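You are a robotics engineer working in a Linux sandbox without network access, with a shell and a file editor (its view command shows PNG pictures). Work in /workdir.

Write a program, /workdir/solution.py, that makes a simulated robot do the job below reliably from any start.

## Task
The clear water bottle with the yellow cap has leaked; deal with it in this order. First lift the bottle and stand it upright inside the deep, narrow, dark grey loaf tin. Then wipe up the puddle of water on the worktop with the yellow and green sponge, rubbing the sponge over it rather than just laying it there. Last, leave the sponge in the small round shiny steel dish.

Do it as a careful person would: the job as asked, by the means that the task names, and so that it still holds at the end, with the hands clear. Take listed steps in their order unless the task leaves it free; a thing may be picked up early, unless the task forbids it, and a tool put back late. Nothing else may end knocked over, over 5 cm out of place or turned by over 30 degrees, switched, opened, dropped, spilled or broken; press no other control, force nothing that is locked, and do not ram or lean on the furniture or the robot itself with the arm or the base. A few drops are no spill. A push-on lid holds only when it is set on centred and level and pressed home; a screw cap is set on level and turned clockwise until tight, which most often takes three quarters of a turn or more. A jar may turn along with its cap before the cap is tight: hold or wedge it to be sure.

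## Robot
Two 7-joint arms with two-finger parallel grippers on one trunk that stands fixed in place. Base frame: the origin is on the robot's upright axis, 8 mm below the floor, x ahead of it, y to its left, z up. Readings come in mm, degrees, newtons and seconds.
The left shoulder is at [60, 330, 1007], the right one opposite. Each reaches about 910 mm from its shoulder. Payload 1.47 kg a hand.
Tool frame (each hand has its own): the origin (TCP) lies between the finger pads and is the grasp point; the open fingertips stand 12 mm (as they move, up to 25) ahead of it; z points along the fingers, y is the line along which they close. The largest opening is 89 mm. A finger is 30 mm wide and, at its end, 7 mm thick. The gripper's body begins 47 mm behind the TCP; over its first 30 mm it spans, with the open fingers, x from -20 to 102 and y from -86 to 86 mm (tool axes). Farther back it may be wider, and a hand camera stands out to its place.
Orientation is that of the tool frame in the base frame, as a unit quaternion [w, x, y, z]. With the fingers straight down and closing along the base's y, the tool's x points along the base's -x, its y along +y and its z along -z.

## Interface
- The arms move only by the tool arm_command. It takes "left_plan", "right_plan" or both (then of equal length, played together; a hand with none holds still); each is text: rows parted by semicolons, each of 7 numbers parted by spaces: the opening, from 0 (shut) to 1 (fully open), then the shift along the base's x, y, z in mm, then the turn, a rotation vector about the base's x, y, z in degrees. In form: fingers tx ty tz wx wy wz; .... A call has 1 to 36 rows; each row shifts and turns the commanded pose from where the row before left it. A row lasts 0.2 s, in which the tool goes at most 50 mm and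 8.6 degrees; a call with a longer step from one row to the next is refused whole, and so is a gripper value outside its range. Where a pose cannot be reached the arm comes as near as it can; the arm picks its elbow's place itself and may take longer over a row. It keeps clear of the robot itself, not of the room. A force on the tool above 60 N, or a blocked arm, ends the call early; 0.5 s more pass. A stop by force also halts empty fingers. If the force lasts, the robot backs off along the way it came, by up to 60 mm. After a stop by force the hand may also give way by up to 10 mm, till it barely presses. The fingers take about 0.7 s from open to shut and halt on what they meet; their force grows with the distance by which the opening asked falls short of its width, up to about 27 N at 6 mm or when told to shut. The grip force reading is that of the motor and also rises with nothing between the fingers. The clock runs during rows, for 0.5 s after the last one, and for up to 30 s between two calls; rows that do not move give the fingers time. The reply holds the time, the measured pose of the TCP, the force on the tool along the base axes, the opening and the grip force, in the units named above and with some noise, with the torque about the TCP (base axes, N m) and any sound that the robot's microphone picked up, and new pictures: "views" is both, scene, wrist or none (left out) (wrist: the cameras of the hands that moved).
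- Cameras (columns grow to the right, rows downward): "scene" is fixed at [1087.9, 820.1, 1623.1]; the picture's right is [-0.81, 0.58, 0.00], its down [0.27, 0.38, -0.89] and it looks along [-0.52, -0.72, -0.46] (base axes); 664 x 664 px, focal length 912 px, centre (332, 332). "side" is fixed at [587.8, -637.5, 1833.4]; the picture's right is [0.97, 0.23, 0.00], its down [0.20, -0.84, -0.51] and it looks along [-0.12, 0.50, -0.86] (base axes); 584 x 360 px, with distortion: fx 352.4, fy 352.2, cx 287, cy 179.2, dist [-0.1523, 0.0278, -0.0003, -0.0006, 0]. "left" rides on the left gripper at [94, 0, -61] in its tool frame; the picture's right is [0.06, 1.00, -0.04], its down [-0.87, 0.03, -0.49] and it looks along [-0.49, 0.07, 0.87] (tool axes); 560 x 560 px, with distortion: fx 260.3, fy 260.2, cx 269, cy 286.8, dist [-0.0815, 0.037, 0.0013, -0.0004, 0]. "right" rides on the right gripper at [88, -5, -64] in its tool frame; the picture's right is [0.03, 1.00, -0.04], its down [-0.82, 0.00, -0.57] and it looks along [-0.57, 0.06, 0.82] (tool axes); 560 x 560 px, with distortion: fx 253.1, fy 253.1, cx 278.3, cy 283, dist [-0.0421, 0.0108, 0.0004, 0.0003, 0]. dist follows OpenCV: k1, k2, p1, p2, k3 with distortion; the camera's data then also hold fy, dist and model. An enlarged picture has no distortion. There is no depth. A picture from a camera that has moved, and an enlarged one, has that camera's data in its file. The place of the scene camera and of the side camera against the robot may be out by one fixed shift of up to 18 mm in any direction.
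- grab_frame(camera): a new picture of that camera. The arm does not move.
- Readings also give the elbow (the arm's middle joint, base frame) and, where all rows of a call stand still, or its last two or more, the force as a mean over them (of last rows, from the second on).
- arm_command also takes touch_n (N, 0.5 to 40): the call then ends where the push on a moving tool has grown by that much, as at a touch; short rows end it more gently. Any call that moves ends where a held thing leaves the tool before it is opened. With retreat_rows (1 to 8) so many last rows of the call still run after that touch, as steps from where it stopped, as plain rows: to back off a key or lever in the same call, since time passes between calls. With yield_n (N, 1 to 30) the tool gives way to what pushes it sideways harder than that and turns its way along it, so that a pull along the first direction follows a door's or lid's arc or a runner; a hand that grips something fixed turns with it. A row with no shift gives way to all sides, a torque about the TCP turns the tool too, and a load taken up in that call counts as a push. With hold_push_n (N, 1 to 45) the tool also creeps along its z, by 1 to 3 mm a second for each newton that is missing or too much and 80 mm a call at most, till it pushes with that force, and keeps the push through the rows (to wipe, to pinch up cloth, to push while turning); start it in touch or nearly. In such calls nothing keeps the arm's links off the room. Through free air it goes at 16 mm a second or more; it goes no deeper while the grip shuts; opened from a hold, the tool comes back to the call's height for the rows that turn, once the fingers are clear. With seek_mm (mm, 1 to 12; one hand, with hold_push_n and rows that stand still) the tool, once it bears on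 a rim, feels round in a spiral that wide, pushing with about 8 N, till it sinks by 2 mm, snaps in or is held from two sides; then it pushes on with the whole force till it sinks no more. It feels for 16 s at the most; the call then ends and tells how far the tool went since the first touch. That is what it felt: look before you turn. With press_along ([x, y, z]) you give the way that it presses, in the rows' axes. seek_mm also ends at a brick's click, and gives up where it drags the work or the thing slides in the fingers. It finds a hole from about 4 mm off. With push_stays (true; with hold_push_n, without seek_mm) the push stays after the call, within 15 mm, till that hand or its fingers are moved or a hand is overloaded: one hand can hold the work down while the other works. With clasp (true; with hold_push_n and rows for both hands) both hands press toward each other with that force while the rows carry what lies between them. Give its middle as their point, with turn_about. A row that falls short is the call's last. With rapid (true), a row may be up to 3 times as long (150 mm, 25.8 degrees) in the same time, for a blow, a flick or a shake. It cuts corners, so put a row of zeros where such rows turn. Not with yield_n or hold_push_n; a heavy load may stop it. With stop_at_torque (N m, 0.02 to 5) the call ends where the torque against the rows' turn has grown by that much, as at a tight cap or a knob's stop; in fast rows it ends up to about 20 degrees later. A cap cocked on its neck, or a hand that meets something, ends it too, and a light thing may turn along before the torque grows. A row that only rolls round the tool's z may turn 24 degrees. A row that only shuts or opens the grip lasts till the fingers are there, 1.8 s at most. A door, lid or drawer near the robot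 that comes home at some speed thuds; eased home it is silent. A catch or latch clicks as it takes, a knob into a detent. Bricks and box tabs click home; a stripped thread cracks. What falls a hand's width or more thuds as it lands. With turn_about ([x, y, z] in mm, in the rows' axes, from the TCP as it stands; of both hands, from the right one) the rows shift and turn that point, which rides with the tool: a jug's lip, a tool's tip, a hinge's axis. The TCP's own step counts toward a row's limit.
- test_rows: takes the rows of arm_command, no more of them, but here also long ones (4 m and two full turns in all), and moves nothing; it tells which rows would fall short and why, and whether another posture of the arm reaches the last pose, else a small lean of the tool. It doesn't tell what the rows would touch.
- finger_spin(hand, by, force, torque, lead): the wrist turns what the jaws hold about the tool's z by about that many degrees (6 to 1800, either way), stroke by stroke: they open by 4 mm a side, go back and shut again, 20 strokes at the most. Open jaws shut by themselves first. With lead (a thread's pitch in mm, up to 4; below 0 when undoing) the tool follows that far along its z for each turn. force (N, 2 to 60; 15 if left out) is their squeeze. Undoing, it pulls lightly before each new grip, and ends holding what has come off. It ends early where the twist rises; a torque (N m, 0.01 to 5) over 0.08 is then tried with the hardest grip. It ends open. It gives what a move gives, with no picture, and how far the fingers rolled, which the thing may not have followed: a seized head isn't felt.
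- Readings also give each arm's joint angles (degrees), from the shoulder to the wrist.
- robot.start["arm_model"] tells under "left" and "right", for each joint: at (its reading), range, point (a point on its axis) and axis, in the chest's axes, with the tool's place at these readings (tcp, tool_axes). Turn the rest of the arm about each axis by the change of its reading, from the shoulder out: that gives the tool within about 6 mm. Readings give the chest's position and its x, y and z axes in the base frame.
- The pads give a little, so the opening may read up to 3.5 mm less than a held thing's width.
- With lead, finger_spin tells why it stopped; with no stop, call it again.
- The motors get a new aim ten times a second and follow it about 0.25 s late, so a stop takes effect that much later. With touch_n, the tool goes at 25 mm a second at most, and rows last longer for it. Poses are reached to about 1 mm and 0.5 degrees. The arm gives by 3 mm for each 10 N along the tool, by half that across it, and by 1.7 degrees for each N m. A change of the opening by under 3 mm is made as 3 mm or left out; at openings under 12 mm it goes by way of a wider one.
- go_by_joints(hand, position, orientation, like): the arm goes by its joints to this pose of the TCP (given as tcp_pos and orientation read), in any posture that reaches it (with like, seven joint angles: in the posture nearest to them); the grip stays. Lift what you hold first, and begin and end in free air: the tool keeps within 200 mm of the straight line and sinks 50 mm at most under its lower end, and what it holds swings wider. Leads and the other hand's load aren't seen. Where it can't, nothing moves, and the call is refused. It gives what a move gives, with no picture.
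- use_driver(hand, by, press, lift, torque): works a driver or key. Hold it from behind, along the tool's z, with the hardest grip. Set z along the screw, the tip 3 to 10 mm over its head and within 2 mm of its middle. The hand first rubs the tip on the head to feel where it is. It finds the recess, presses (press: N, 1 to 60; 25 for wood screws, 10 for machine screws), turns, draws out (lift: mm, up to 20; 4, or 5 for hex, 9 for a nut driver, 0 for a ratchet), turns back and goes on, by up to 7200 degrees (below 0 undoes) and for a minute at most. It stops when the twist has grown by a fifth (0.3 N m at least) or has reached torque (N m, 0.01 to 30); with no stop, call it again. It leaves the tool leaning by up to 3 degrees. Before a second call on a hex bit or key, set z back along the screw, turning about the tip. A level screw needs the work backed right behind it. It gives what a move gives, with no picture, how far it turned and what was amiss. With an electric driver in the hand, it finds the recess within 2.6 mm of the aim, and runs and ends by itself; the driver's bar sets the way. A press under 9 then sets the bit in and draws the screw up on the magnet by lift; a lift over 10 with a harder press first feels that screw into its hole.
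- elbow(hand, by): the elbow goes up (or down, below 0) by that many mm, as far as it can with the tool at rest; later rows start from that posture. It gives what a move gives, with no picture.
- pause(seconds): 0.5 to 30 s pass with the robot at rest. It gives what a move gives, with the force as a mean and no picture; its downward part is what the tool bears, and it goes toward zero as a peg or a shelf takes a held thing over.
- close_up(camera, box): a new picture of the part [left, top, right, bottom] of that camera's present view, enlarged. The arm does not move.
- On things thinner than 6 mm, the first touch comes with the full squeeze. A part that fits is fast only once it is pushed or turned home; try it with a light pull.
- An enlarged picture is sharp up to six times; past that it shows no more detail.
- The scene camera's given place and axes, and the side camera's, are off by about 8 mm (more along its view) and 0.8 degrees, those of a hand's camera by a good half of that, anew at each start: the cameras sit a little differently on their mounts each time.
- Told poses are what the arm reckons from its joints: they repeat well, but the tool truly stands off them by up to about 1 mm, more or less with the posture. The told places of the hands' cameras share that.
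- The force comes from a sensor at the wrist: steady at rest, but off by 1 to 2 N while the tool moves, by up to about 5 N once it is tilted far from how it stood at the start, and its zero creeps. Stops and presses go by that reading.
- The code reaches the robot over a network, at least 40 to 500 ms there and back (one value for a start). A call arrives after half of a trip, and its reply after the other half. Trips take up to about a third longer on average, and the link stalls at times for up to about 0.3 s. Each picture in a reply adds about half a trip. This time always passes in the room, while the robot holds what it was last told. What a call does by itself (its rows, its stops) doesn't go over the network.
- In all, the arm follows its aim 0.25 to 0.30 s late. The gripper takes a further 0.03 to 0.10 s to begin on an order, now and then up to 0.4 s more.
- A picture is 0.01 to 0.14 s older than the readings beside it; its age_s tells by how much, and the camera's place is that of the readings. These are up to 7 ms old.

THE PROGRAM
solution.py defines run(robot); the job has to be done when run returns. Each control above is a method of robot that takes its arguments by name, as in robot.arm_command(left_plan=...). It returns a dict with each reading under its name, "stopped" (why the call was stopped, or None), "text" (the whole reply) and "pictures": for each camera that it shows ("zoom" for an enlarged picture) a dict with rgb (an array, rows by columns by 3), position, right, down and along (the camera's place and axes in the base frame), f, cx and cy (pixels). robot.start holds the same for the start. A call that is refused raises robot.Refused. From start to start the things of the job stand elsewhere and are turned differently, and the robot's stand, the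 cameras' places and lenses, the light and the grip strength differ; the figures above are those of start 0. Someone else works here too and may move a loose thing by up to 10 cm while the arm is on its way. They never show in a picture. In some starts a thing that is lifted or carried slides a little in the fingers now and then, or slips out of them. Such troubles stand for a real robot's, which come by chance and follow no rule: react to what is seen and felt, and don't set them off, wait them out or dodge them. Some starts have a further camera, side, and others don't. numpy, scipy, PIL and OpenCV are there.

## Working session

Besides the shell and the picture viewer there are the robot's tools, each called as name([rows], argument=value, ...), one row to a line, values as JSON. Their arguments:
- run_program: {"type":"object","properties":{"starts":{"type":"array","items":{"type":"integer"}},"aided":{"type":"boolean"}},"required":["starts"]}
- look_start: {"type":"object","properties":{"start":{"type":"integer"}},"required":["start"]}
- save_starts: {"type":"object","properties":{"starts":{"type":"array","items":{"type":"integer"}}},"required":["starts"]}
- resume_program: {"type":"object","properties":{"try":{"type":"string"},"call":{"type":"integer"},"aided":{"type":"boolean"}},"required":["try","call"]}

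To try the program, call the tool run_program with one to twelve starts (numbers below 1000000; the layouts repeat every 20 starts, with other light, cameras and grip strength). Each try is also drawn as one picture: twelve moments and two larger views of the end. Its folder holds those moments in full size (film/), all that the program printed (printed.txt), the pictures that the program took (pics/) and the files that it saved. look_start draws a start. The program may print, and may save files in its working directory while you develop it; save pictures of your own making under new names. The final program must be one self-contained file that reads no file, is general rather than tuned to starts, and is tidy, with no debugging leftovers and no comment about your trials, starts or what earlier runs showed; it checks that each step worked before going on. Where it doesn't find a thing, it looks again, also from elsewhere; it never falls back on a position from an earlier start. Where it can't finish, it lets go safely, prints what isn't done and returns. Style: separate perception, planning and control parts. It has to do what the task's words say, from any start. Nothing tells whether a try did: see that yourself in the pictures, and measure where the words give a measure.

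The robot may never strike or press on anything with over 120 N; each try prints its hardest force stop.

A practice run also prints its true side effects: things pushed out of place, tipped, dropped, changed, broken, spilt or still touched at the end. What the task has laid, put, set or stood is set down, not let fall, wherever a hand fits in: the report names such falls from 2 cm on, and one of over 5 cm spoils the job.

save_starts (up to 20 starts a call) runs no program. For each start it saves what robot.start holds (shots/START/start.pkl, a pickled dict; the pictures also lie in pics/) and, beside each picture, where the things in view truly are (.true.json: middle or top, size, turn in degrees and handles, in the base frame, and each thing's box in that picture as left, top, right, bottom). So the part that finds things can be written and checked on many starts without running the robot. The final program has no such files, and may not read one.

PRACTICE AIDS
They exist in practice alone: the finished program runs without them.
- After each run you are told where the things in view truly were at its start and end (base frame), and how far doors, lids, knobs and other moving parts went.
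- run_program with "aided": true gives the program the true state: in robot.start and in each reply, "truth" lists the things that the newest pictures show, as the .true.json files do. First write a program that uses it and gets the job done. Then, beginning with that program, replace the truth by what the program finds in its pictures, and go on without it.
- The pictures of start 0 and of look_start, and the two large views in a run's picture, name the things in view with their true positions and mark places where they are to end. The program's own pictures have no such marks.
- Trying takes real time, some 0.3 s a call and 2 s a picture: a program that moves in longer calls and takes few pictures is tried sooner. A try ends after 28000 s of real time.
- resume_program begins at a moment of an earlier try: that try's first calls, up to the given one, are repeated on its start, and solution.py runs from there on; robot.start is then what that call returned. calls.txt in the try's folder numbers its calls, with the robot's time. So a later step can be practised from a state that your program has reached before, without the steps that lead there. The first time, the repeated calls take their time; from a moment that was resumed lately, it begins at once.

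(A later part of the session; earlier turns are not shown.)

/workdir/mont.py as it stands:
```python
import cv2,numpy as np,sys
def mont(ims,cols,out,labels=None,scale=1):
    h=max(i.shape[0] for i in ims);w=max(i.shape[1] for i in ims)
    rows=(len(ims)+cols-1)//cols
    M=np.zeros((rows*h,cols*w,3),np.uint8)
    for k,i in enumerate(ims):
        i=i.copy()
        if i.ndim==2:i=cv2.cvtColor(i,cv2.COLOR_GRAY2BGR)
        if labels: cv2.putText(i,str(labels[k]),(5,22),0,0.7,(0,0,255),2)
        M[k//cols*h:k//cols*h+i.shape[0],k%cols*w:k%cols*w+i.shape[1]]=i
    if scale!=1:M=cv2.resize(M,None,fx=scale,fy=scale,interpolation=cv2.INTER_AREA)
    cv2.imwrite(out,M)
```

```bash
cd /workdir && cat src/20_things.py src/25_vessels.py
```

```text
# ======================================================================================
# Perception: the bottle and the sponge, by their colours
# ======================================================================================

@dataclass(frozen=True)
class Sighting:
    """A thing as one view shows it, with its outline in pixels; of two, the greater merit wins."""
    thing: object
    view: View
    outline: np.ndarray
    merit: float


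def best_of(sightings):
    return max((s for s in sightings if s.merit > 0), key=lambda s: s.merit, default=None)


def within_range(thing, last_seen):
    return last_seen is None or level_distance(thing.place, last_seen.place) < MOVED_AT_MOST


def yellow(view, lowest_hue=37, lowest_saturation=0.38):
    hue, saturation, value = view.hsv
    return (hue > lowest_hue) & (hue < 70) & (saturation > lowest_saturation) & (value > 0.2)


def green(view):
    hue, saturation, value = view.hsv
    return (hue >= 70) & (hue < 170) & (saturation > 0.14) & (saturation * value > 0.055)


def whole_blobs(view, mask, least):
    """Outlines of the compact patches that nothing of the gripper or the picture's border cuts."""
    free = grow(view.open_view > 0, -2)
    return [c for c in blobs(grow(grow(mask, -1), 1), least)
            if free[c[:, 1], c[:, 0]].mean() > 0.95 and solidity(c) > 0.85]


def fit_silhouettes(outlines, make, start, spread):
    """Fit a convex thing to (view, outline) pairs; gives the thing and its misfit in pixels."""
    ways = circle(1, 36)[:, :2].T
    seen = [(view, (outline @ ways).max(0) + 0.3) for view, outline in outlines]
    start = np.asarray(start, float)

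    def misfit(x):
        solid = make(x).solid
        return np.concatenate([(view.project(solid) @ ways).max(0) - extent for view, extent in seen])

    x = least_squares(lambda x: np.r_[misfit(x), 2 * (x - start) / spread], start,
                      loss="soft_l1", x_scale=spread, max_nfev=25).x
    return make(x), np.sqrt(np.mean(misfit(x) ** 2))


@dataclass(frozen=True)
class Bottle:
    """The bottle, placed by the top of its yellow cap, which is all that shows well of it."""
    place: np.ndarray
    scale: float = 1.0

    @property
    def solid(self):
        ring = circle(CAP_RADIUS, 32)
        return self.place + self.scale * np.concatenate([0.92 * ring, ring - 1.5 * UP, ring - CAP_HEIGHT * UP])

    @property
    def body(self):
        rings = [(CAP_RADIUS + 2, 0), (BOTTLE_RADIUS + 2, 65), (BOTTLE_RADIUS + 2, BOTTLE_HEIGHT)]
        return self.place + self.scale * np.concatenate([circle(r, 16) - depth * UP for r, depth in rings])

    def fitted(self, outlines):
        return fit_silhouettes(outlines, lambda x: Bottle(x[:3], x[3]), [*self.place, 1.0], [200, 200, 15, 0.04])

    def sag(self, view):
        """How far below its supposed place a close view shows the cap."""
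        coloured = yellow(view, 35, 0.4) - 0.5
        return max(range(0, 36, 3), key=lambda depth: coloured[view.silhouette(self.solid - depth * UP)].sum())

    @classmethod
    def spot(cls, view, worktop, last_seen):
        found, z = [], worktop + BOTTLE_HEIGHT
        near_green = grow(grow(green(view), -2), 5)
        for limits in itertools.product((35, 39, 43, 47), (0.25, 0.4)):
            for outline in whole_blobs(view, yellow(view, *limits), 60):
                footprint = view.on_level(outline, z - CAP_HEIGHT / 2)
                width = min(cv2.minAreaRect(footprint[:, :2].astype(np.float32))[1])
                guess = cls(at_height(footprint.mean(0), z))
                if (22 < width < 42 and within_range(guess, last_seen)
                        and near_green[outline[:, 1], outline[:, 0]].mean() < 0.25):
                    bottle, misfit = guess.fitted([(view, outline)])
                    doubt = misfit / math.sqrt(cv2.contourArea(outline)) + abs(bottle.scale - 1) / 8
                    found.append(Sighting(bottle, view, outline, 0.06 - doubt))
        return best_of(found)


@dataclass(frozen=True)
class Sponge:
    """The sponge as it lies, placed by the middle of its underside; yaw is along its length."""
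    place: np.ndarray
    yaw: float
    size: np.ndarray

    @property
    def solid(self):
        outline = self.place + turned(rounded_rectangle(*self.size[:2], 7.0, (2, 2)), self.yaw)
        return np.concatenate([outline + UP, outline + (self.size[2] - 1) * UP])

    def fitted(self, outlines):
        height_spread = 30 if len(outlines) > 1 else 4
        return fit_silhouettes(outlines, lambda x: Sponge(x[:3], x[3], x[4:]), [*self.place, self.yaw, *self.size],
                               [200, 200, height_spread, 90, 3, 2, 0.7])

    def shows_in(self, view):
        """Whether a view, however near, has the sponge's colours where the sponge should be."""
        expected = view.silhouette(self.solid) & (view.open_view > 0)
        return (green(view) | yellow(view, 33, 0.25))[expected].sum() > 0.75 * expected.sum()

    @classmethod
    def spot(cls, view, worktop, last_seen):
        found, greens = [], green(view)
        for lowest_hue in (38, 45):
            for outline in whole_blobs(view, grow(grow(greens | yellow(view, lowest_hue), 1), -1), 250):
                footprint = view.on_level(outline, worktop + SPONGE_SIZE[2])[:, :2].astype(np.float32)
                centre, sides, angle = cv2.minAreaRect(footprint)
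                flat = cls(at_height(centre, worktop), angle + 90 * (sides[0] < sides[1]), SPONGE_SIZE)
                if not (25 < min(sides) < 115 and 70 < max(sides) < 150 and within_range(flat, last_seen)):
                    continue
                patch = cv2.fillPoly(np.zeros(greens.shape, np.uint8), [outline], 1) > 0
                on_edge = replace(flat, size=SPONGE_SIZE[[0, 2, 1]])
                for guess in (flat, replace(flat, yaw=flat.yaw + 90), on_edge):
                    sponge, misfit = guess.fitted([(view, outline)])
                    doubt = (misfit / math.sqrt(patch.sum()) + np.abs(sponge.size - guess.size).sum() / 1200
                             + 0.01 * (guess is on_edge) + 0.012 * (greens[patch].mean() < 0.1))
                    found.append(Sighting(sponge, view, outline, 0.035 - doubt))
        return best_of(found)


# ======================================================================================
# Perception: the tin and the dish, by their edges
# ======================================================================================

def doubled_normals(closed):
    """The normals of a closed flat curve, with doubled angles as in edge_field."""
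    tx, ty = unit(np.roll(closed, -1, 0) - np.roll(closed, 1, 0)).T
    return np.stack([ty * ty - tx * tx, -2 * tx * ty], -1)


def edge_support(view, curve):
    """For each point of a closed curve, from 0 to 1, how well an edge of the picture runs along it."""
    pixels = view.project(curve)
    return np.maximum((sample(view.edges, pixels) * doubled_normals(pixels)).sum(1), 0.0)


@dataclass(frozen=True)
class Vessel:
    """An open vessel, placed by the middle of its underside.

    Each kind has the curves RIM, FLOOR and EDGES in its own frame, and the YAWS to try."""
    place: np.ndarray
    yaw: float = 0.0
    scale: float = 1.0

    def to_base(self, points):
        return self.place + self.scale * turned(points, self.yaw)

    def to_own(self, points):
        return turned(points - self.place, -self.yaw) / self.scale

    @property
    def rim(self):
        return self.to_base(self.RIM)

    @property
    def solid(self):
        return self.to_base(np.concatenate([self.RIM, self.FLOOR]))

    def snapped(self, view, scale):
        """The vessel nudged, in ever smaller steps, till its edges lie best on the picture's."""
        def support(v):
            return sum(edge_support(view, v.to_base(c)).sum() for c in v.EDGES) - (50 * (v.scale - scale)) ** 2

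        best, three = self, (0, -1, 1)
        nudges = list(itertools.product(three, three, three if len(self.YAWS) > 1 else (0,), three))
        for step in (4.0, 2.5, 1.5, 0.8):
            best = max((type(self)(best.to_base(step * np.array([x, y, 0.0])), best.yaw + step * turn / 2,
                                   best.scale + step * swell / 130) for x, y, turn, swell in nudges), key=support)
        return best

    def shows_in(self, view):
        """Whether what a view shows of the rim, however little, lies where it should."""
        vessel = self.snapped(view, self.scale)
        return edge_support(view, vessel.rim).sum() >= 0.45 * view.shows(vessel.rim).sum() - 2

    @classmethod
    def candidates(cls, view, grid):
        """The places on a grid at rim height where a view's edges follow the rim, best first."""
        flat, shown = view.flattened(blur(view.log_colour, 0.8), grid)
        field = blur(edge_field(flat, 0.02) * grow(shown, -1)[..., None], 1.0)
        stamp = Grid(np.zeros(3), 148.0, grid.step)
        shapes = [cls(-cls.RIM[0, 2] * UP, yaw, scale) for yaw in cls.YAWS for scale in (0.97, 1.03)]
        best, which = np.full(shown.shape, -1.0, np.float32), np.zeros(shown.shape, int)
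        for index, shape in enumerate(shapes):
            cells = stamp.to_cells(shape.rim)
            kernel = np.zeros(stamp.points.shape[:2] + (2,), np.float32)
            kernel[tuple(np.round(cells[:, ::-1]).astype(int).T)] = doubled_normals(cells) / len(cells)
            score = sum(cv2.filter2D(field[..., i], -1, kernel[..., i], borderType=cv2.BORDER_CONSTANT)
                        for i in (0, 1))
            which[score > best] = index
            best = np.maximum(best, score)
        peaks = np.argwhere((best == ndimage.maximum_filter(best, 5)) & (best > 0.15))
        for row, column in sorted(peaks, key=lambda peak: -best[tuple(peak)])[:100]:
            shape = shapes[which[row, column]]
            yield replace(shape, place=shape.place + grid.to_base([column, row]))

    @classmethod
    def spot(cls, view, worktop, last_seen):
        """Near where it was last seen it may be half hidden; elsewhere most of it must show."""
        def possible(vessel):
            rim, floor = (view.shows(vessel.to_base(curve)).mean() for curve in (cls.RIM, 0.8 * cls.FLOOR))
            return (rim > (0.5 if last_seen else 0.75) and floor > 0.2 and view.steepness(vessel.place) > 42
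                    and within_range(vessel, last_seen) and vessel.has_its_colour(view))

        level = worktop + cls.RIM[0, 2]
        if last_seen:
            unmoved = [replace(last_seen, place=at_height(last_seen.place, worktop))]
            grid, scale = Grid(at_height(last_seen.place, level), 280.0, 4.0), last_seen.scale
        else:
            unmoved, grid, scale = [], view.field(level, 4.0), 1.0
        rough = itertools.islice(filter(possible, itertools.chain(unmoved, cls.candidates(view, grid))), 5)
        fine = filter(possible, (vessel.snapped(view, scale) for vessel in rough))
        return best_of(Sighting(v, view, view.project(v.rim), v.likeness(view) - 0.65) for v in fine)


def tin_ring(inset, height=TIN_SIZE[2] - 2):
    return rounded_rectangle(*(TIN_SIZE[:2] - 2 * inset), max(16.0 - inset, 6.0)) + height * UP


class Tin(Vessel):
    """The loaf tin; yaw is along its length."""
    RIM, FLOOR = tin_ring(0.5), tin_ring(TIN_TAPER, 0)
    EDGES = RIM, tin_ring(6.5)
    YAWS = range(0, 180, 5)

    def has_its_colour(self, view):
        wall = self.to_base(tin_ring(9))
        saturation, value = view.tones(wall[view.shows(wall)])
        return np.mean((value < 0.8) & (saturation < 0.3)) > 0.8 and np.median(value) < 0.62

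    def likeness(self, view):
        """From 0 to 1: a lip with clear edges on every side."""
        outer, inner = (edge_support(view, self.to_base(curve)) for curve in self.EDGES)
        lip, seen = 0.7 * np.maximum(outer, inner) + 0.3 * np.minimum(outer, inner), view.shows(self.rim)
        sides = [lip[side][seen[side]].mean() for side in np.split(np.arange(len(lip)), [27, 41, 67])
                 if seen[side].mean() > 0.3]
        return (lip[seen].mean() + min(sides)) / 2 if len(sides) > 2 else 0.0

    def distance(self, points):
        """How far points are from the tin, taken as a solid block; below zero within it."""
        own = self.to_own(points)
        taper = TIN_TAPER * np.clip(1 - own[..., 2:] / TIN_SIZE[2], 0, 1)
        return np.maximum((np.abs(own[..., :2]) - TIN_SIZE[:2] / 2 + taper).max(-1), own[..., 2] - TIN_SIZE[2])


class Dish(Vessel):
    """The round steel dish."""
    RIM, FLOOR = circle(DISH_RADIUS) + DISH_HEIGHT * UP, circle(DISH_FLOOR_RADIUS) + 2 * UP
    EDGES = RIM, FLOOR
    YAWS = (0,)

    def has_its_colour(self, view):
        floor = self.to_base(0.8 * self.FLOOR)
        saturation, value = view.tones(floor[view.shows(floor)])
        return np.median(saturation) < 0.3 and np.median(value) > 0.25

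    def likeness(self, view):
        """From 0 to 1: a round rim, and a round floor with nothing on it."""
        curves = [self.to_base(curve) for curve in self.EDGES]
        support = np.mean([edge_support(view, c).sum() / max(view.shows(c).sum(), 20) for c in curves])
        middle = self.to_base(np.concatenate([circle(radius) + 15 * UP for radius in (10, 20, 30, 38)]))
        roughness = np.linalg.norm(sample(view.edges, view.project(middle)), axis=1).mean()
        return support - max(0.0, roughness - 0.3)

    def distance(self, points):
        """How far points are from the dish, taken as a solid block; below zero within it."""
        own = self.to_own(points)
        radius = np.interp(own[..., 2], [0, DISH_HEIGHT], [DISH_FLOOR_RADIUS, DISH_RADIUS])
        return np.maximum(np.linalg.norm(own[..., :2], axis=-1) - radius, own[..., 2] - DISH_HEIGHT)
```

```bash
cd /workdir && cat src/30_puddle.py src/40_plan.py
```

```text
# ======================================================================================
# Perception: the puddle
# ======================================================================================

def wetness_maps(view, grid):
    """Water makes the worktop bluer and darker: a map of each, on about the same scale,
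    and the cells that show plain worktop, wet or dry."""
    flat, shown = view.flattened(view.log_colour, grid)
    plain = shown & (flat.mean(2) > -0.55) & (np.ptp(flat, axis=2) < 0.17)
    return blur(flat[..., 1:].mean(2) - flat[..., 0], 1.2), blur(-0.3 * flat.mean(2), 0.8), plain


@dataclass(frozen=True)
class Puddle:
    outline: np.ndarray

    @property
    def place(self):
        return self.outline.mean(0)

    @classmethod
    def spot(cls, view, worktop, last_seen):
        """A sharply bounded wet patch with calm worktop round it; shadows count less, having no tint."""
        grid = Grid(at_height(last_seen.place, worktop), 130.0, 2.0) if last_seen else view.field(worktop, 2.0)
        bluer, darker, plain = wetness_maps(view, grid)
        calm = (plain & (np.abs(darker - blur(darker, 3)) < 0.008)).astype(np.float32)
        found = []
        for wetness, level in itertools.product((bluer, darker), np.arange(-0.06, 0.13, 0.006)):
            for cells in blobs(grow(grow(plain & (wetness > level), -1), 1), 1500 / grid.step ** 2):
                sides = np.array(cv2.minAreaRect(cells)[1]) * grid.step
                if solidity(cells) < 0.9 or sides.min() < 38 or sides.max() > 150:
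                    continue
                outline, out = grid.to_base(cells), unit(cells - cells.mean(0))
                step, tint = (sample(m, cells - 2 * out) - sample(m, cells + 2.5 * out) for m in (wetness, bluer))
                contrast = np.percentile(step * (step < 0.12) * sample(calm, cells + 7 * out), 35)
                contrast *= 1.0 if abs(np.median(tint)) > 0.015 else 0.5
                inside = grid.mask_of(outline)
                if plain[inside].mean() > 0.97 and calm[grow(inside, -4)].mean() > 0.35:
                    found.append(Sighting(cls(outline), view, view.project(outline), contrast - 0.009))
        return best_of(found)

    def wet_share(self, view):
        """The part of the puddle that a view still shows wetter than the worktop round it."""
        grid = Grid(self.place, 110.0, 2.0)
        bluer, darker, plain = wetness_maps(view, grid)
        inside, plain = grid.mask_of(self.outline), grow(plain, -3)
        around = grow(inside, 14) & ~grow(inside, 4) & plain
        x, y = np.moveaxis(grid.points[..., :2] - self.place[:2], -1, 0) / 100
        terms = np.stack([x ** 0, x, y], -1)
        tint, shade = (blur(m - terms @ np.linalg.lstsq(terms[around], m[around], rcond=None)[0], 1.2)
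                       for m in (bluer, darker))
        return np.mean(((np.abs(tint) > 0.014) & (shade > 0) & plain)[inside])


# ======================================================================================
# Perception: what is known of the scene
# ======================================================================================

class Scene:
    """The latest estimates of the worktop's level and of each kind of thing."""

    def __init__(self):
        self.worktop = WORKTOP_GUESS
        self.things, self.sightings, self.views = {}, {}, []

    def __contains__(self, kind):
        return kind in self.things

    def __getitem__(self, kind):
        return self.things[kind]

    def forget(self, kind):
        self.things.pop(kind, None)

    def expect(self, thing):
        self.things[type(thing)] = thing

    def _note(self, sighting):
        self.expect(sighting.thing)
        self.sightings[type(sighting.thing)] = [sighting]

    def search(self, kind, views):
        """Look for a thing anywhere in some views."""
        sighting = best_of(filter(None, (kind.spot(view, self.worktop, None) for view in views)))
        if sighting:
            self._note(sighting)

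    def relocate(self, kind, view):
        """Look for a thing near where it was; tells whether it was found."""
        sighting = kind.spot(view, self.worktop, self[kind])
        if sighting:
            self._note(sighting)
        return sighting is not None

    def triangulate(self, kind, view):
        """Place the bottle or sponge exactly, by this view and those since it was relocated.

        Tells whether they agree, as they do unless the thing has moved."""
        sighting = kind.spot(view, self.worktop, self[kind])
        if sighting is None:
            return False
        self.sightings[kind].append(sighting)
        thing, misfit = self[kind].fitted([(s.view, s.outline) for s in self.sightings[kind]])
        agreed = misfit < 2.2 and np.linalg.norm(thing.place - sighting.thing.place) < 16
        self.expect(thing if agreed else sighting.thing)
        return agreed


# ======================================================================================
# Planning
# ======================================================================================

class Setback(Exception):
    """A step did not go as planned and has to be tried anew."""


def cheapest(options, cost, purpose):
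    price, option = min(((cost(option), option) for option in options), key=lambda o: o[0], default=(math.inf, None))
    if math.isinf(price):
        raise Setback(f"no way found to {purpose}")
    return option


class Reach:
    """How one arm stands for a tool pose, reckoned from its model with the elbow up."""

    def __init__(self, start, hand):
        model = start["arm_model"][hand]
        joints, tool_axis = np.array(model["point"], float), np.array(model["tool_axes"][2], float)
        self.hand = hand
        self.shoulder = np.array(start["chest position"], float) + joints[1]
        self.upper_arm, self.forearm = np.linalg.norm(np.diff(joints[1::2], axis=0), axis=1)
        wrist_to_tcp = np.array(model["tcp"], float) - joints[5]
        self.hand_length = wrist_to_tcp @ tool_axis
        self.wrist_offset = np.linalg.norm(wrist_to_tcp - self.hand_length * tool_axis)
        self.twist_sign = -np.sign(np.array(model["axis"][6]) @ tool_axis)

    def azimuth(self, point):
        return heading(point - self.shoulder)

    def twist(self, pose):
        """About the last joint's angle: the tool's yaw against the way the arm points."""
        return wrap(pose.yaw - self.azimuth(pose.backed(self.hand_length).p))

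    def elbow_and_wrist(self, pose):
        axis, flange = pose.axes[:, 2], pose.backed(self.hand_length).p - self.shoulder
        wrist = flange - self.wrist_offset * unit(flange - (flange @ axis) * axis)
        span, way = np.linalg.norm(wrist), unit(wrist)
        along = (self.upper_arm ** 2 + span ** 2 - self.forearm ** 2) / (2 * span)
        elbow = along * way + math.sqrt(max(self.upper_arm ** 2 - along ** 2, 0.0)) * unit(UP - way[2] * way)
        return self.shoulder + elbow, self.shoulder + wrist

    def strain(self, pose):
        """Near zero for an easy pose, above one near the arm's limits, infinite beyond them."""
        elbow, wrist = self.elbow_and_wrist(pose)
        span, twist = np.linalg.norm(wrist - self.shoulder), self.twist(pose)
        slack = min(self.upper_arm + self.forearm - span, span - 190)
        bend = math.degrees(math.acos(unit(wrist - elbow) @ pose.axes[:, 2]))
        across = -np.sign(self.shoulder[1]) * self.azimuth(wrist)
        if slack < 6 or bend < 15 or abs(twist) > 145 or across > 70:
            return math.inf
        return (twist / 100) ** 2 + max(0, 1.5 - slack / 40) ** 2 + max(0, 2.5 - bend / 20) ** 2

    def between(self, start, goal, fractions, last_joint=None):
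        """Poses on the way from start to goal, swinging about the shoulder and unwinding the wrist."""
        twist = self.twist(start)
        if last_joint is not None:
            twist += 360 * round((self.twist_sign * last_joint - twist) / 360)
        first, last = (np.array([self.azimuth(q.p), level_distance(q.p, self.shoulder), q.p[2],
                                 self.azimuth(q.backed(self.hand_length).p) + wound, q.pitch, q.roll])
                       for q, wound in ((start, twist), (goal, self.twist(goal))))
        return [Pose(at_height(self.shoulder + radius * direction(azimuth), z), *angles)
                for azimuth, radius, z, *angles in first + np.outer(fractions, last - first)]

    @property
    def rest_pose(self):
        outward = math.copysign(30, self.shoulder[1])
        return Pose(self.shoulder + 300 * direction(outward) + 260 * UP, outward)


@lru_cache
def hand_points(opening):
    """Points all through the gripper, its camera and the wrist (tool frame)."""
    body = [((-36, 36), (-56, 56), (-130, -47)), ((66, 112), (-24, 24), (-85, -42)),
            ((-65, -40), (-30, 30), (-130, -90)), ((-42, 42), (-42, 42), (-290, -150))]
    return np.concatenate([box_points(box, 14) for box in jaw_boxes(opening)] + [box_points(box, 40) for box in body])


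class Obstacles:
    """What a hand must keep clear of: the things of the job by their shapes, and all else as
    the space that none of the latest views shows against the bare worktop."""

    def __init__(self, scene):
        self.worktop, self.things, self.views = scene.worktop, dict(scene.things), scene.views[-5:]

    @cached_property
    def clear_parts(self):
        known = [self.things[kind].solid for kind in (Tin, Dish, Sponge) if kind in self.things]
        return [np.any([view.bare, *(grow(view.silhouette(solid), 4) for solid in known)], axis=0) * view.open_view
                for view in self.views]

    def clutter(self, points):
        """About how many of the points lie in unknown things, few of which are tall."""
        clear = np.max([sample(part, view.project(points)) for view, part in zip(self.views, self.clear_parts)], axis=0)
        return ((1 - clear) * np.interp(points[..., 2] - self.worktop, [25, 55, 130], [1.0, 0.15, 0.0])).sum(-1)

    def vessel_gap(self, kind, points):
        return self.things[kind].distance(points).min(-1) if kind in self.things else math.inf

    def bottle_gap(self, points):
        if Bottle not in self.things:
            return math.inf
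        offsets = points - self.things[Bottle].place
        radius = np.interp(-offsets[..., 2], [20, 65], [CAP_RADIUS + 2, BOTTLE_RADIUS + 2])
        return np.maximum(np.linalg.norm(offsets[..., :2], axis=-1) - radius, offsets[..., 2]).min(-1)

    def spares_bottle(self, reach, pose, points):
        """Whether the arm, and these points of the hand and its load, stay well off the bottle."""
        elbow, wrist = reach.elbow_and_wrist(pose)
        bones = np.concatenate([np.linspace(reach.shoulder, elbow, 10), np.linspace(elbow, wrist, 12)])
        return self.bottle_gap(bones) > 80 and self.bottle_gap(pose.to_base(points)) > 22


@dataclass(frozen=True)
class Hold:
    """A way to hold a thing: the arm, the tool's pose with the thing unturned at the origin,
    and the opening with which the fingers go round it."""
    reach: Reach
    tool: Pose
    opening: float

    def pose(self, place, yaw):
        return replace(self.tool, p=place + turned(self.tool.p, yaw), yaw=self.tool.yaw + yaw)

    def squared(self):
        """The hold once the pads have turned the thing square to themselves."""
        return replace(self, tool=replace(self.tool, p=self.tool.p * [1, 0, 1], roll=0.0))


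def plan_survey(reaches):
    """Poses from which the hand cameras look over all that the arms reach, the middle first."""
    for outward, radius in ((-12, 540), (30, 540), (75, 540), (-35, 680), (10, 680), (52, 680)):
        for reach in reaches:
            azimuth = outward * np.sign(reach.shoulder[1])
            aim = at_height(reach.shoulder + radius * direction(azimuth), WORKTOP_GUESS)
            yield reach, Pose(aim, azimuth, 25).backed(410)


def plan_look(reaches, target, distance, side, obstacles, points):
    """An arm and a pose that have target in the open part of the picture, turned by about side."""
    def option(reach, turn, pitch, farther):
        pose, depth = Pose(target, reach.azimuth(target) + side + turn, pitch), distance + farther
        pose = pose.at(pose.to_base([0.2 * depth - 78, 0, -depth]))
        cost = (reach.strain(pose) + abs(turn) / 30 + abs(pitch - 20) / 15 + farther / 25
                + level_distance(target, reach.shoulder) / 200)
        return reach, pose, cost if math.isfinite(cost) and obstacles.spares_bottle(reach, pose, points) else math.inf

    choices = itertools.product(reaches, range(-75, 76, 25), (0, 10, 20, 30, 40), (0, 60, 120))
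    return cheapest(itertools.starmap(option, choices), lambda o: o[2], "look there")[:2]


def plan_route(reach, start, goal, obstacles, points):
    """Stops on the way to goal: over the low things, and over the bottle if it is in the way."""
    for height in (135, BOTTLE_HEIGHT + 85):
        stops = [pose.backed_to(obstacles.worktop + height) for pose in (start, goal)]
        if all(obstacles.spares_bottle(reach, q, points) for q in reach.between(*stops, np.linspace(0, 1, 25))):
            break
    return stops + [goal]


def plan_bottle_move(reaches, bottle, tin):
    """A hold on the cap from above, and the yaws for taking the bottle and for setting it down."""
    def strain(hold, place, yaw):
        pose = hold.pose(at_height(place, bottle.place[2]), yaw)
        return max(hold.reach.strain(q) for q in (pose, pose.raised(BOTTLE_LIFT), pose.backed(60)))

    def option(reach, pitch):
        hold = Hold(reach, Pose(-CAP_GRIP_DEPTH * UP, 0, pitch), FULL_OPENING)
        ends = [min((strain(hold, thing.place, yaw), yaw) for yaw in range(0, 360, 15)) for thing in (bottle, tin)]
        return hold, ends[0][1], ends[1][1], ends[0][0] + ends[1][0] + abs(pitch - 15) / 15

    options = itertools.starmap(option, itertools.product(reaches, range(0, 56, 5)))
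    return cheapest(options, lambda o: o[3], "reach both the bottle and the tin")[:3]


def squeezed_width(sponge):
    return round(0.66 * sponge.size[1])


def sponge_holds(reach, sponge):
    """Holds across the sponge's width, the fingertips just clear of its underside, each with a
    price for being less sure than the plain one."""
    width, lead = sponge.size[1], fingertip_lead(squeezed_width(sponge))
    for yaw, pitch, roll in itertools.product((0, 180), range(0, 51, 10), (0, -7, 7, -14, 14)):
        for slide, play in itertools.product((0, -10, 10, -20, 20), (18, 10)):
            tool = Pose(np.zeros(3), yaw, pitch, roll).backed(lead - 13)
            lowest = min(tool.to_base(hand_points(o))[:, 2].min() for o in (squeezed_width(sponge), round(width + play)))
            rise = max(FINGERTIP_CLEARANCE - lowest, sponge.size[2] - 30)
            yield (Hold(reach, tool.at(tool.p + [slide, 0, rise]), round(width + play)),
                   ((pitch - 15) / 25) ** 2 + (roll / 6) ** 2 + abs(slide) / 15 + (18 - play) / 12)


def plan_sponge_hold(reaches, sponge, goals, obstacles, failed):
    """A hold that is clear of the neighbours and also serves at the goals; failed holds are shunned."""
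    @lru_cache(None)
    def strain_at_goals(reach, pitch):
        return sum(min(reach.strain(Pose(goal + 30 * UP, yaw, pitch)) for yaw in range(0, 360, 20)) for goal in goals)

    def cost(option):
        hold, price = option
        reach, pose, hand = hold.reach, hold.pose(sponge.place, sponge.yaw), hand_points(hold.opening)
        price += max(reach.strain(pose), reach.strain(pose.backed(90))) + strain_at_goals(reach, pose.pitch)
        if math.isinf(price) or not all(obstacles.spares_bottle(reach, pose.backed(d), hand) for d in (0, 100)):
            return math.inf
        points = np.concatenate([pose.backed(d).to_base(hand) for d in (0, 25)])
        crowding = sum(max(0, 6 - obstacles.vessel_gap(kind, points)) for kind in (Tin, Dish))
        shunning = sum(8 * math.exp(-np.linalg.norm(pose.to_base(hand[::9]) - q.to_base(hand[::9]), axis=1).mean() / 40)
                       for q in failed)
        return price + obstacles.clutter(points) / 2 + crowding + shunning

    options = (option for reach in reaches for option in sponge_holds(reach, sponge))
    return cheapest(options, cost, "take the sponge")[0]


def lanes_over(puddle):
    """Points that zigzag over the puddle, first along it and then across it."""
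    middle, outline = puddle.place, puddle.outline[:, :2].astype(np.float32)
    lengthwise = heading(np.linalg.svd(puddle.outline - middle, full_matrices=False)[2][0])
    ticks = np.arange(-100.0, 101.0, 4.0)
    zigzag = np.array([(along * (-1) ** i, across, 0) for i, across in enumerate(ticks[1::3]) for along in ticks])
    points = middle + np.concatenate([turned(zigzag, lengthwise + turn) for turn in (0, 90)])
    return np.array([p for p in points if cv2.pointPolygonTest(outline, tuple(p[:2]), True) > -4])


def plan_wipe(hold, size, puddle, obstacles):
    """Tool poses that rub the sponge over every part of the puddle, shying from what stands near."""
    reach, middle = hold.reach, at_height(puddle.place, obstacles.worktop)
    wet = lanes_over(puddle) * [1, 1, 0] + obstacles.worktop * UP
    spots = Grid(middle, 56.0, 7.0).points.reshape(-1, 3)
    stray = np.linalg.norm(spots - (0.3 * middle + 0.7 * wet)[:, None], axis=2)
    sides = rounded_rectangle(size[0] + 6, size[1] + 6, 8.0, (7, 5))
    load = hold.tool.to_tool(np.concatenate([sides + 6 * UP, sides + (size[2] - 3) * UP]))
    body = np.concatenate([load, hand_points(round(0.7 * size[1]))])

    def option(yaw):
        pose = hold.pose(middle, yaw)
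        if math.isinf(reach.strain(pose)):
            return None, math.inf
        points = pose.to_base(body) + (spots - middle)[:, None]
        crowding = (obstacles.clutter(points) + np.maximum(0, 3 - obstacles.vessel_gap(Dish, points)) / 2
                    + np.maximum(0, 5 - obstacles.vessel_gap(Tin, points))
                    + 10 * np.maximum(0, 22 - obstacles.bottle_gap(points)))
        uncovered = np.maximum(0, (np.abs(turned(wet[:, None] - spots, -yaw))[..., :2] - size[:2] / 2).max(2) + 6)
        costs = stray / 15 + crowding + 3 * uncovered
        places = ndimage.gaussian_filter1d(spots[costs.argmin(1)], 0.8, axis=0)[::2]
        poses = [hold.pose(place, yaw) for place in places]
        if not all(obstacles.spares_bottle(reach, q, load) for q in poses[::4]):
            return None, math.inf
        return poses, costs.min(1).mean() + costs.min(1).max() / 2 + max(map(reach.strain, poses[::4]))

    return cheapest(map(option, range(0, 360, 15)), lambda o: o[1], "rub over the puddle")[0]


def plan_sponge_drop(hold, dish, obstacles):
    """The pose that has the sponge in the middle of the dish."""
    def cost(pose):
        hand = hand_points(hold.opening)
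        if not all(obstacles.spares_bottle(hold.reach, pose.backed(d), hand) for d in (0, 120)):
            return math.inf
        return (hold.reach.strain(pose) + hold.reach.strain(pose.backed(120)) + obstacles.clutter(pose.to_base(hand)) / 2
                + max(0, 10 - obstacles.vessel_gap(Tin, pose.to_base(hand))))

    return cheapest((hold.pose(dish.place + 2 * UP, yaw) for yaw in range(0, 360, 15)), cost, "reach the dish")
```

```bash
cd /workdir && cat src/50_control.py src/60_job.py; cat dev.py
```

```text
# ======================================================================================
# Control
# ======================================================================================

class Arm:
    """One arm with its gripper and camera."""
    MOST_ROWS, MOST_TURN = 36, 8.0

    def __init__(self, robot, hand):
        self.robot, self.hand = robot, hand
        self.reach, self.mount = Reach(robot.start, hand), Mount()
        self.readings = robot.start
        self.asked_opening = FULL_OPENING
        self.load = None
        if hand in robot.start["pictures"]:
            self._view_of(robot.start)

    def _read(self, name):
        return self.readings[f"{self.hand}_{name}"]

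    @property
    def pose(self):
        w, x, y, z = self._read("orientation")
        yaw, roll, pitch = (Rotation.from_quat([x, y, z, w]) * FLIP).as_euler("ZXY", degrees=True)
        return Pose(np.array(self._read("tcp_pos"), float), yaw, -pitch, roll)

    @property
    def opening(self):
        return self._read("opening")

    @property
    def grips_something(self):
        return self.opening > max(self.asked_opening, 12) and self._read("grip_force") > 1.5

    @property
    def points(self):
        """Points of the hand and of what it holds (tool frame)."""
        hand = hand_points(round(self.opening))
        return hand if self.load is None else np.concatenate([hand, self.load])

    def _view_of(self, reply):
        view = View(reply["pictures"][self.hand], self.pose, self.opening, self.mount, self.load)
        if self.opening > FULL_OPENING - 2 and len(self.mount.views) < 7:
            self.mount.learn(view)
        return view

    def look(self):
        return self._view_of(self.robot.grab_frame(camera=self.hand))

    @staticmethod
    def _rows(poses):
        return np.array([[*(b.p - a.p), *(b.rotation * a.rotation.inv()).as_rotvec(degrees=True)]
                         for a, b in zip(poses, poses[1:])])

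    def _send(self, rows, **options):
        """Run rows of shifts and turns; gives why they were stopped, if they were."""
        fingers = self.asked_opening / FULL_OPENING
        for first in range(0, len(rows), self.MOST_ROWS):
            plan = "; ".join(" ".join(f"{value:.3f}" for value in (fingers, *row))
                             for row in rows[first:first + self.MOST_ROWS])
            self.readings = self.robot.arm_command(**{f"{self.hand}_plan": plan}, **options)
            if self.load is not None and not self.grips_something:
                self.load = None
                raise Setback("it slipped out of the fingers")
            if self.readings["stopped"]:
                return self.readings["stopped"]
        return None

    def _rows_to(self, goal, step, ramp):
        def rows(fractions):
            return self._rows(self.reach.between(self.pose, goal, fractions, self._read("joint angles")[6]))

        shift, turn = np.linalg.norm(rows(np.linspace(0, 1, 11)).reshape(-1, 2, 3), axis=2).max(0)
        count = max(1, math.ceil(10 * max(shift / step, turn / self.MOST_TURN)))
        speeds = np.convolve(np.ones(count), np.ones(min(ramp, count) + 1))
        return rows(np.r_[0, np.cumsum(speeds) / speeds.sum()])

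    def is_at(self, pose):
        row = self._rows([self.pose, pose])[0]
        return np.linalg.norm(row[:3]) < 1.5 and np.linalg.norm(row[3:]) < 1

    def move(self, goal, step=40.0):
        """Go through free air, easing in and out, at most step mm a row."""
        stopped = None if self.is_at(goal) else self._send(self._rows_to(goal, step, 3))
        if stopped:
            raise Setback(stopped)

    def feel_toward(self, goal, step=5.0):
        """Go slowly till the goal or a touch; gives the way that was left at a touch, else None."""
        touched = self._send(self._rows_to(goal, step, 0), touch_n=TOUCH_FORCE)
        return np.linalg.norm(self.pose.p - goal.p) if touched else None

    def rub(self, poses):
        """Follow poses over the worktop while pressing down on it."""
        places = np.array([pose.p[:2] for pose in (self.pose, *poses)])
        covered = np.r_[0, np.cumsum(np.linalg.norm(np.diff(places, axis=0), axis=1))]
        steps = np.diff([np.interp(np.arange(0, covered[-1] + 9, 9), covered, column) for column in places.T]).T
        stopped = self._send(np.pad(steps, ((0, 0), (0, 4))), hold_push_n=WIPE_FORCE, press_along=[0, 0, -1])
        if stopped:
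            raise Setback(stopped)

    def open_to(self, opening):
        self.load = None
        if abs(opening - self.asked_opening) > 1:
            self.asked_opening = opening
            self._send(np.zeros((2, 6)))

    def grip(self, opening, solid):
        """Close on a thing that has these points."""
        self.open_to(opening)
        if not self.grips_something:
            raise Setback("the fingers closed on nothing")
        self.load = self.pose.to_tool(solid)


# ======================================================================================
# The job
# ======================================================================================

class Job:
    ATTEMPTS = 6

    def __init__(self, robot):
        self.robot, self.scene = robot, Scene()
        self.arms = {hand: Arm(robot, hand) for hand in ("left", "right")}
        self.arm = self.arms["left"]
        self.reaches = [arm.reach for arm in self.arms.values()]
        self.hold = self.taken_at = self.sponge_size = None
        self.failed_grasps = []

    # ---- Moving about and looking

    def travel(self, reach, goal):
        """Bring an arm to a pose; the other one makes room first."""
        if reach is not self.arm.reach:
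            self.travel(self.arm.reach, self.arm.reach.rest_pose)
            self.arm = self.arms[reach.hand]
        for stop in plan_route(reach, self.arm.pose, goal, Obstacles(self.scene), self.arm.points):
            self.arm.move(stop, 40.0 if self.arm.load is None else 28.0)

    def look(self):
        self.scene.views.append(self.arm.look())
        return self.scene.views[-1]

    def free_reaches(self):
        return self.reaches if self.arm.load is None else [self.arm.reach]

    def look_at(self, target, distance, side=0, reach=None):
        reaches = [reach] if reach else self.free_reaches()
        self.travel(*plan_look(reaches, target, distance, side, Obstacles(self.scene), self.arm.points))
        return self.look()

    def overviews(self):
        for reach, pose in plan_survey(self.free_reaches()):
            self.travel(reach, pose)
            yield self.look()

    def survey(self, *kinds):
        """Look over the worktop till each of these things has been seen."""
        overviews = self.overviews()
        while missing := [kind for kind in kinds if kind not in self.scene]:
            views = list(itertools.islice(overviews, 2))
            if not views:
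                raise Setback(f"the {missing[0].__name__.lower()} is nowhere to be seen")
            for kind in (Bottle, Tin, Sponge, Puddle, Dish):
                if kind not in self.scene:
                    self.scene.search(kind, views)

    def inspect(self, kind, distance, reach=None):
        """Look closely at a thing, from other sides too if need be; if it is gone, forget it."""
        self.survey(kind)
        for side, farther in ((0, 0), (60, 70), (-60, 70)):
            if self.scene.relocate(kind, self.look_at(self.scene[kind].place, distance + farther, side, reach)):
                return self.scene[kind]
        self.scene.forget(kind)
        raise Setback(f"the {kind.__name__.lower()} is not where it was")

    def confirm(self, kind):
        if not self.scene.triangulate(kind, self.look()):
            raise Setback(f"the {kind.__name__.lower()} is not where it was")
        return self.scene[kind]

    # ---- The bottle

    def take_bottle(self):
        """Grip the cap from above and lift; gives the yaw for setting the bottle down."""
        self.survey(Bottle, Tin)
        reach = plan_bottle_move(self.reaches, self.scene[Bottle], self.scene[Tin])[0].reach
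        tin, bottle = self.inspect(Tin, 290, reach), self.inspect(Bottle, 130, reach)
        self.hold, yaw, final_yaw = plan_bottle_move([reach], bottle, tin)
        self.arm.move(self.hold.pose(bottle.place, yaw).backed(65))
        if self.arm.feel_toward(self.hold.pose(self.confirm(Bottle).place, yaw)):
            raise Setback("the fingers met something on their way to the cap")
        bottle = self.confirm(Bottle)
        self.taken_at = self.hold.pose(bottle.place, yaw)
        self.arm.move(self.taken_at, 4.0)
        self.arm.grip(0, bottle.body)
        self.arm.move(self.taken_at.raised(BOTTLE_LIFT), 18.0)
        if Bottle(self.arm.pose.p + CAP_GRIP_DEPTH * UP).sag(self.arm.look()) > 13:
            raise Setback("the cap has slid down to the fingertips")
        return final_yaw

    def carry_over_tin(self, yaw):
        """Bring the lifted bottle over the tin, following it if it moves."""
        top = self.taken_at.p[2] + CAP_GRIP_DEPTH + BOTTLE_LIFT
        short = 0
        for _ in range(5):
            pose = self.hold.pose(at_height(self.scene[Tin].place - short * direction(yaw), top), yaw)
            self.arm.move(pose, 24.0)
            found = self.scene.relocate(Tin, self.look())
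            if found and level_distance(pose.p, self.scene[Tin].place) < 6:
                return
            short = 0 if found else short + 40
        raise Setback("the tin is not where it was")

    def stand_bottle_in_tin(self):
        self.carry_over_tin(self.take_bottle())
        left = self.arm.feel_toward(self.arm.pose.raised(-BOTTLE_LIFT - 20), 3.5)
        if left is None or left > 55 or not self.scene[Tin].shows_in(self.look()):
            raise Setback("the bottle did not come down on the tin's floor")
        self.arm.open_to(FULL_OPENING)
        self.scene.expect(Bottle(self.arm.pose.p + CAP_GRIP_DEPTH * UP))
        self.arm.move(self.arm.pose.backed(80), 20.0)
        self.check_bottle()

    def check_bottle(self):
        bottle, tin = self.inspect(Bottle, 130, self.arm.reach), self.scene[Tin]
        if not tin.shows_in(self.scene.views[-1]) or tin.distance(at_height(bottle.place, tin.place[2])) > -20:
            raise Setback("the bottle is not in the tin")

    # ---- The sponge

    def take_sponge(self, *goal_kinds):
        self.survey(Sponge, *goal_kinds)
        goals = [self.inspect(kind, 260).place for kind in goal_kinds]
        self.inspect(Sponge, 240)
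        self.look_at(self.scene[Sponge].place, 200, 60 * np.sign(self.arm.reach.shoulder[1]), self.arm.reach)
        sponge = self.confirm(Sponge)
        if self.sponge_size is None:
            self.scene.worktop = sponge.place[2]
        self.hold = hold = plan_sponge_hold(self.reaches, sponge, goals, Obstacles(self.scene), self.failed_grasps)
        self.travel(hold.reach, hold.pose(sponge.place, sponge.yaw).backed(90))
        sponge = self.confirm(Sponge)
        self.taken_at, self.sponge_size = hold.pose(sponge.place, sponge.yaw), sponge.size
        self.arm.open_to(hold.opening)
        self.arm.move(self.taken_at.backed(80))
        if (self.arm.feel_toward(self.taken_at) or 0) > 5:
            self.failed_grasps.append(self.taken_at)
            raise Setback("the hand met something on its way to the sponge")
        if not sponge.shows_in(self.arm.look()):
            raise Setback("the sponge is not between the fingers")
        self.arm.grip(squeezed_width(sponge), sponge.solid)
        self.hold = hold.squared()
        self.arm.move(self.arm.pose.raised(15), 8.0)

    def wipe_puddle(self):
        if self.arm.load is None:
            self.take_sponge(Dish, Puddle)
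        puddle, reach = self.scene[Puddle], self.hold.reach
        poses = plan_wipe(self.hold, self.sponge_size, puddle, Obstacles(self.scene))
        middle = min(poses, key=lambda pose: level_distance(pose.p, puddle.place))
        self.travel(reach, middle.backed(60))
        left = self.arm.feel_toward(middle.backed(12)) or self.arm.feel_toward(middle.raised(-15), 3.0)
        if left is None or left > 35:
            raise Setback("the sponge did not come down on the worktop")
        self.arm.rub(poses + poses[::-1] + [middle])
        self.arm.move(self.arm.pose.raised(15), 8.0)
        wet = puddle.wet_share(self.look_at(puddle.place, 150))
        print("wet", wet)
        if wet > 0.03:
            raise Setback("the worktop is still wet")

    def leave_sponge_in_dish(self):
        if self.arm.load is None:
            self.take_sponge(Dish)
        dish = self.inspect(Dish, 160)
        drop = plan_sponge_drop(self.hold, dish, Obstacles(self.scene))
        self.travel(self.hold.reach, drop.raised(50))
        if not dish.shows_in(self.look()):
            raise Setback("the dish is not where it was")
        left = self.arm.feel_toward(drop.raised(-15), 3.0)
        if left is None or left > 35 or not dish.shows_in(self.arm.look()):
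            raise Setback("the sponge did not come down on the dish's floor")
        self.arm.open_to(self.hold.opening)
        self.scene.expect(replace(self.scene[Sponge], place=dish.place))
        self.arm.move(self.arm.pose.raised(45), 15.0)
        self.arm.open_to(FULL_OPENING)
        sponge = self.inspect(Sponge, 200, self.arm.reach)
        if not dish.shows_in(self.scene.views[-1]) or level_distance(sponge.place, dish.place) > 22:
            raise Setback("the sponge is not well within the dish")

    # ---- The whole

    def let_go(self):
        """Set what is held back down where it was taken, and lift the open hand clear."""
        if self.arm.load is not None:
            self.arm.move(self.arm.pose.at(at_height(self.arm.pose.p, self.taken_at.p[2] + BOTTLE_LIFT)), 16.0)
            self.arm.move(self.taken_at.raised(BOTTLE_LIFT), 24.0)
            self.arm.feel_toward(self.taken_at.raised(-10), 3.5)
        self.arm.open_to(self.hold.opening if self.hold else FULL_OPENING)
        self.arm.move(self.arm.pose.backed_to(self.scene.worktop + BOTTLE_HEIGHT + 70), 25.0)
        self.arm.open_to(FULL_OPENING)

    def persist(self, step):
        """Try a step till it has worked; tells whether it has."""
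        for _ in range(self.ATTEMPTS):
            try:
                step()
                return True
            except (Setback, self.robot.Refused) as setback:
                print(f"Setback: {setback}")
                if self.arm.load is None or self.sponge_size is None:
                    self.let_go()
        return False

    def run(self):
        steps = {"stand the bottle in the tin": self.stand_bottle_in_tin,
                 "wipe up the puddle": self.wipe_puddle,
                 "leave the sponge in the dish": self.leave_sponge_in_dish}
        self.arms["right"].move(self.arms["right"].reach.rest_pose)
        undone = list(itertools.dropwhile(lambda name: self.persist(steps[name]), steps))
        self.let_go()
        self.travel(self.arm.reach, self.arm.reach.rest_pose)
        print("Not done: " + "; ".join(undone) if undone else "Done.")


def run(robot):
    Job(robot).run()
import cv2,numpy as np,pickle,json,glob
from mont import mont
def start(s): return pickle.load(open(f'shots/{s}/start.pkl','rb'))
def truth(s):
    T={}
    for f in glob.glob(f'shots/{s}/pics/*.true.json'):
        for t in json.load(open(f))['things']: T.setdefault(t['name'],t)
    return T
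def project(p,P):
    R=np.array([p['right'],p['down'],p['along']],float)
    q=(np.asarray(P,float)-np.asarray(p['position']))@R.T
    z=np.maximum(q[...,2],1e-3)
    x=q[...,0]/z;y=q[...,1]/z
    k1,k2,p1,p2,k3=p['dist'] if p.get('dist') is not None else (0,)*5
    r=np.minimum(x*x+y*y,3.5);g=1+r*(k1+r*(k2+r*k3))
    u=x*g+2*p1*x*y+p2*(r+2*x*x);v=y*g+p1*(r+2*y*y)+2*p2*x*y
    return np.stack([p['f']*u+p['cx'],p.get('fy',p['f'])*v+p['cy']],-1)
def ortho(p,c,half,z,res=1.0):
    a=np.arange(-half,half,res)
    X,Y=np.meshgrid(c[0]-a,c[1]-a,indexing='ij')
    uv=project(p,np.stack([X,Y,np.full_like(X,z)],-1)).astype(np.float32)
    return cv2.remap(p['rgb'],uv[...,0],uv[...,1],cv2.INTER_LINEAR)[...,::-1]
import os
from scipy.spatial.transform import Rotation
def load(run):
    """[(n, cam, pic, reply, truth)] for a run"""
    rec=pickle.load(open(run+'/rec.pkl','rb'))
    fs=sorted(glob.glob(run+'/pics/*.png'));out=[];T={};used=set();last={}
    for n,name,k,r in rec:
        last={**last,**r};r={**last,"pictures":r.get("pictures")};T=dict(T);T.update({t['name']:t for t in r.get('truth') or []})
        for cam,p in (r.get('pictures') or {}).items():
            f=next((f for f in fs if f not in used and f.endswith('_'+cam+'.png')),None)
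            if f is None: continue
            used.add(f)
            j=json.load(open(f[:-3]+'json'));assert np.allclose(j['position'],p['position']),(f,n)
            p=dict(p);p['rgb']=cv2.imread(f)[...,::-1].copy();p['file']=f
            r=dict(r);r['pictures']=dict(r['pictures']);r['pictures'][cam]=p
            out.append((n,cam,p,r,T))
    return out
def toolpose(r,h):
    w,x,y,z=r[h+'_orientation'];return np.array(r[h+'_tcp_pos']),Rotation.from_quat([x,y,z,w]).as_matrix()
RUNS=sorted(glob.glob('runs/004_*')+glob.glob('runs/005_*'))
import importlib,sys
def build():
    open('core.py','w').write(''.join(open(f).read() for f in sorted(glob.glob('src/*.py'))))
    import core;return core
def mkpose(S,r,h):
    w,x,y,z=r[h+'_orientation']
    yaw,roll,pitch=(Rotation.from_quat([x,y,z,w])*S.FLIP).as_euler('ZXY',degrees=True)
    return S.Pose(np.array(r[h+'_tcp_pos']),yaw,-pitch,roll)
np.set_printoptions(precision=1,suppress=True,linewidth=200)
os.environ['OMP_NUM_THREADS']='1'
def views(S,run):
    """calibrated views: [(n, hand, view, truth)]"""
    D=load(run);f=run+'/mounts.pkl';M={h:S.Mount() for h in('left','right')}
    if not os.path.exists(f):
        for n,h,p,r,T in D:
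            if h in M and r[h+'_opening']>85 and r[h+'_tcp_pos'][2]>1150 and len(M[h].views)<8:
                M[h].learn(S.View(p,mkpose(S,r,h),r[h+'_opening'],M[h]))
        pickle.dump({h:(m.shift,m.turn) for h,m in M.items()},open(f,'wb'))
    for h,(s,t) in pickle.load(open(f,'rb')).items(): M[h].shift,M[h].turn=s,t
    out=[]
    for n,h,p,r,T in D:
        if h in M:
            q=mkpose(S,r,h);ld=None
            if 25<r[h+'_opening']<35: ld=q.to_tool(np.concatenate([q.p+S.circle(33)-[0,0,z] for z in(60,185)]+[q.p+S.circle(18)+[0,0,10]]))
            out.append((n,h,S.View(p,q,r[h+'_opening'],M[h],ld),T))
    return out
PUD=[(163,183),(174,178),(191,189),(167,189),(182,157),(190,166),(152,163),(180,176),(179,167),(166,190),(157,170),(188,196),(195,163),(164,191),(188,180),(174,160),(220,179),(157,168),(195,178),(191,167)]
CEN=[(563,-21),(542,49),(546,35),(561,-37),(337,430),(467,87),(501,-32),(500,81),(404,-311),(529,36),(494,-47),(525,90),(520,48),(550,-13),(469,113),(508,78),(491,182),(553,13),(497,80),(491,-19)]
def pud(run):
    k=int(run.split('start')[-1])%20;return np.array([CEN[k][0]+300-1.6*PUD[k][1],CEN[k][1]+300-1.6*PUD[k][0],truth(k)['loaf tin']['foot_top_z'][0]])
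def replay(S,run,upto=10**9):
    """views of a solution run: {n: (hand, view, truth)}"""
    M={h:S.Mount() for h in('left','right')};out={}
    for n,h,p,r,T in load(run):
        if h not in M or n>upto: continue
        q=mkpose(S,r,h);ld=None;o=r[h+'_opening']
        if 25<o<35: ld=q.to_tool(S.Bottle(q.p+[0,0,8]).body)
        if 36<o<55: ld=q.to_tool(S.Sponge(q.p-[0,0,34],q.yaw,S.SPONGE_SIZE).solid)
        v=S.View(p,q,o,M[h],ld)
        if o>87 and len(M[h].views)<7: M[h].learn(v)
        out[n if n else h]=(h,v,T)
    return out
def show(run,ns,cols=4,size=420):
    D={n:p for n,h,p,r,T in load(run) if h in('left','right')}
    ns=[n for n in (ns or D) if n in D]
    mont([cv2.resize(D[n]['rgb'][...,::-1],(size,size),interpolation=cv2.INTER_AREA) for n in ns],cols,'v/a.png',ns)
```

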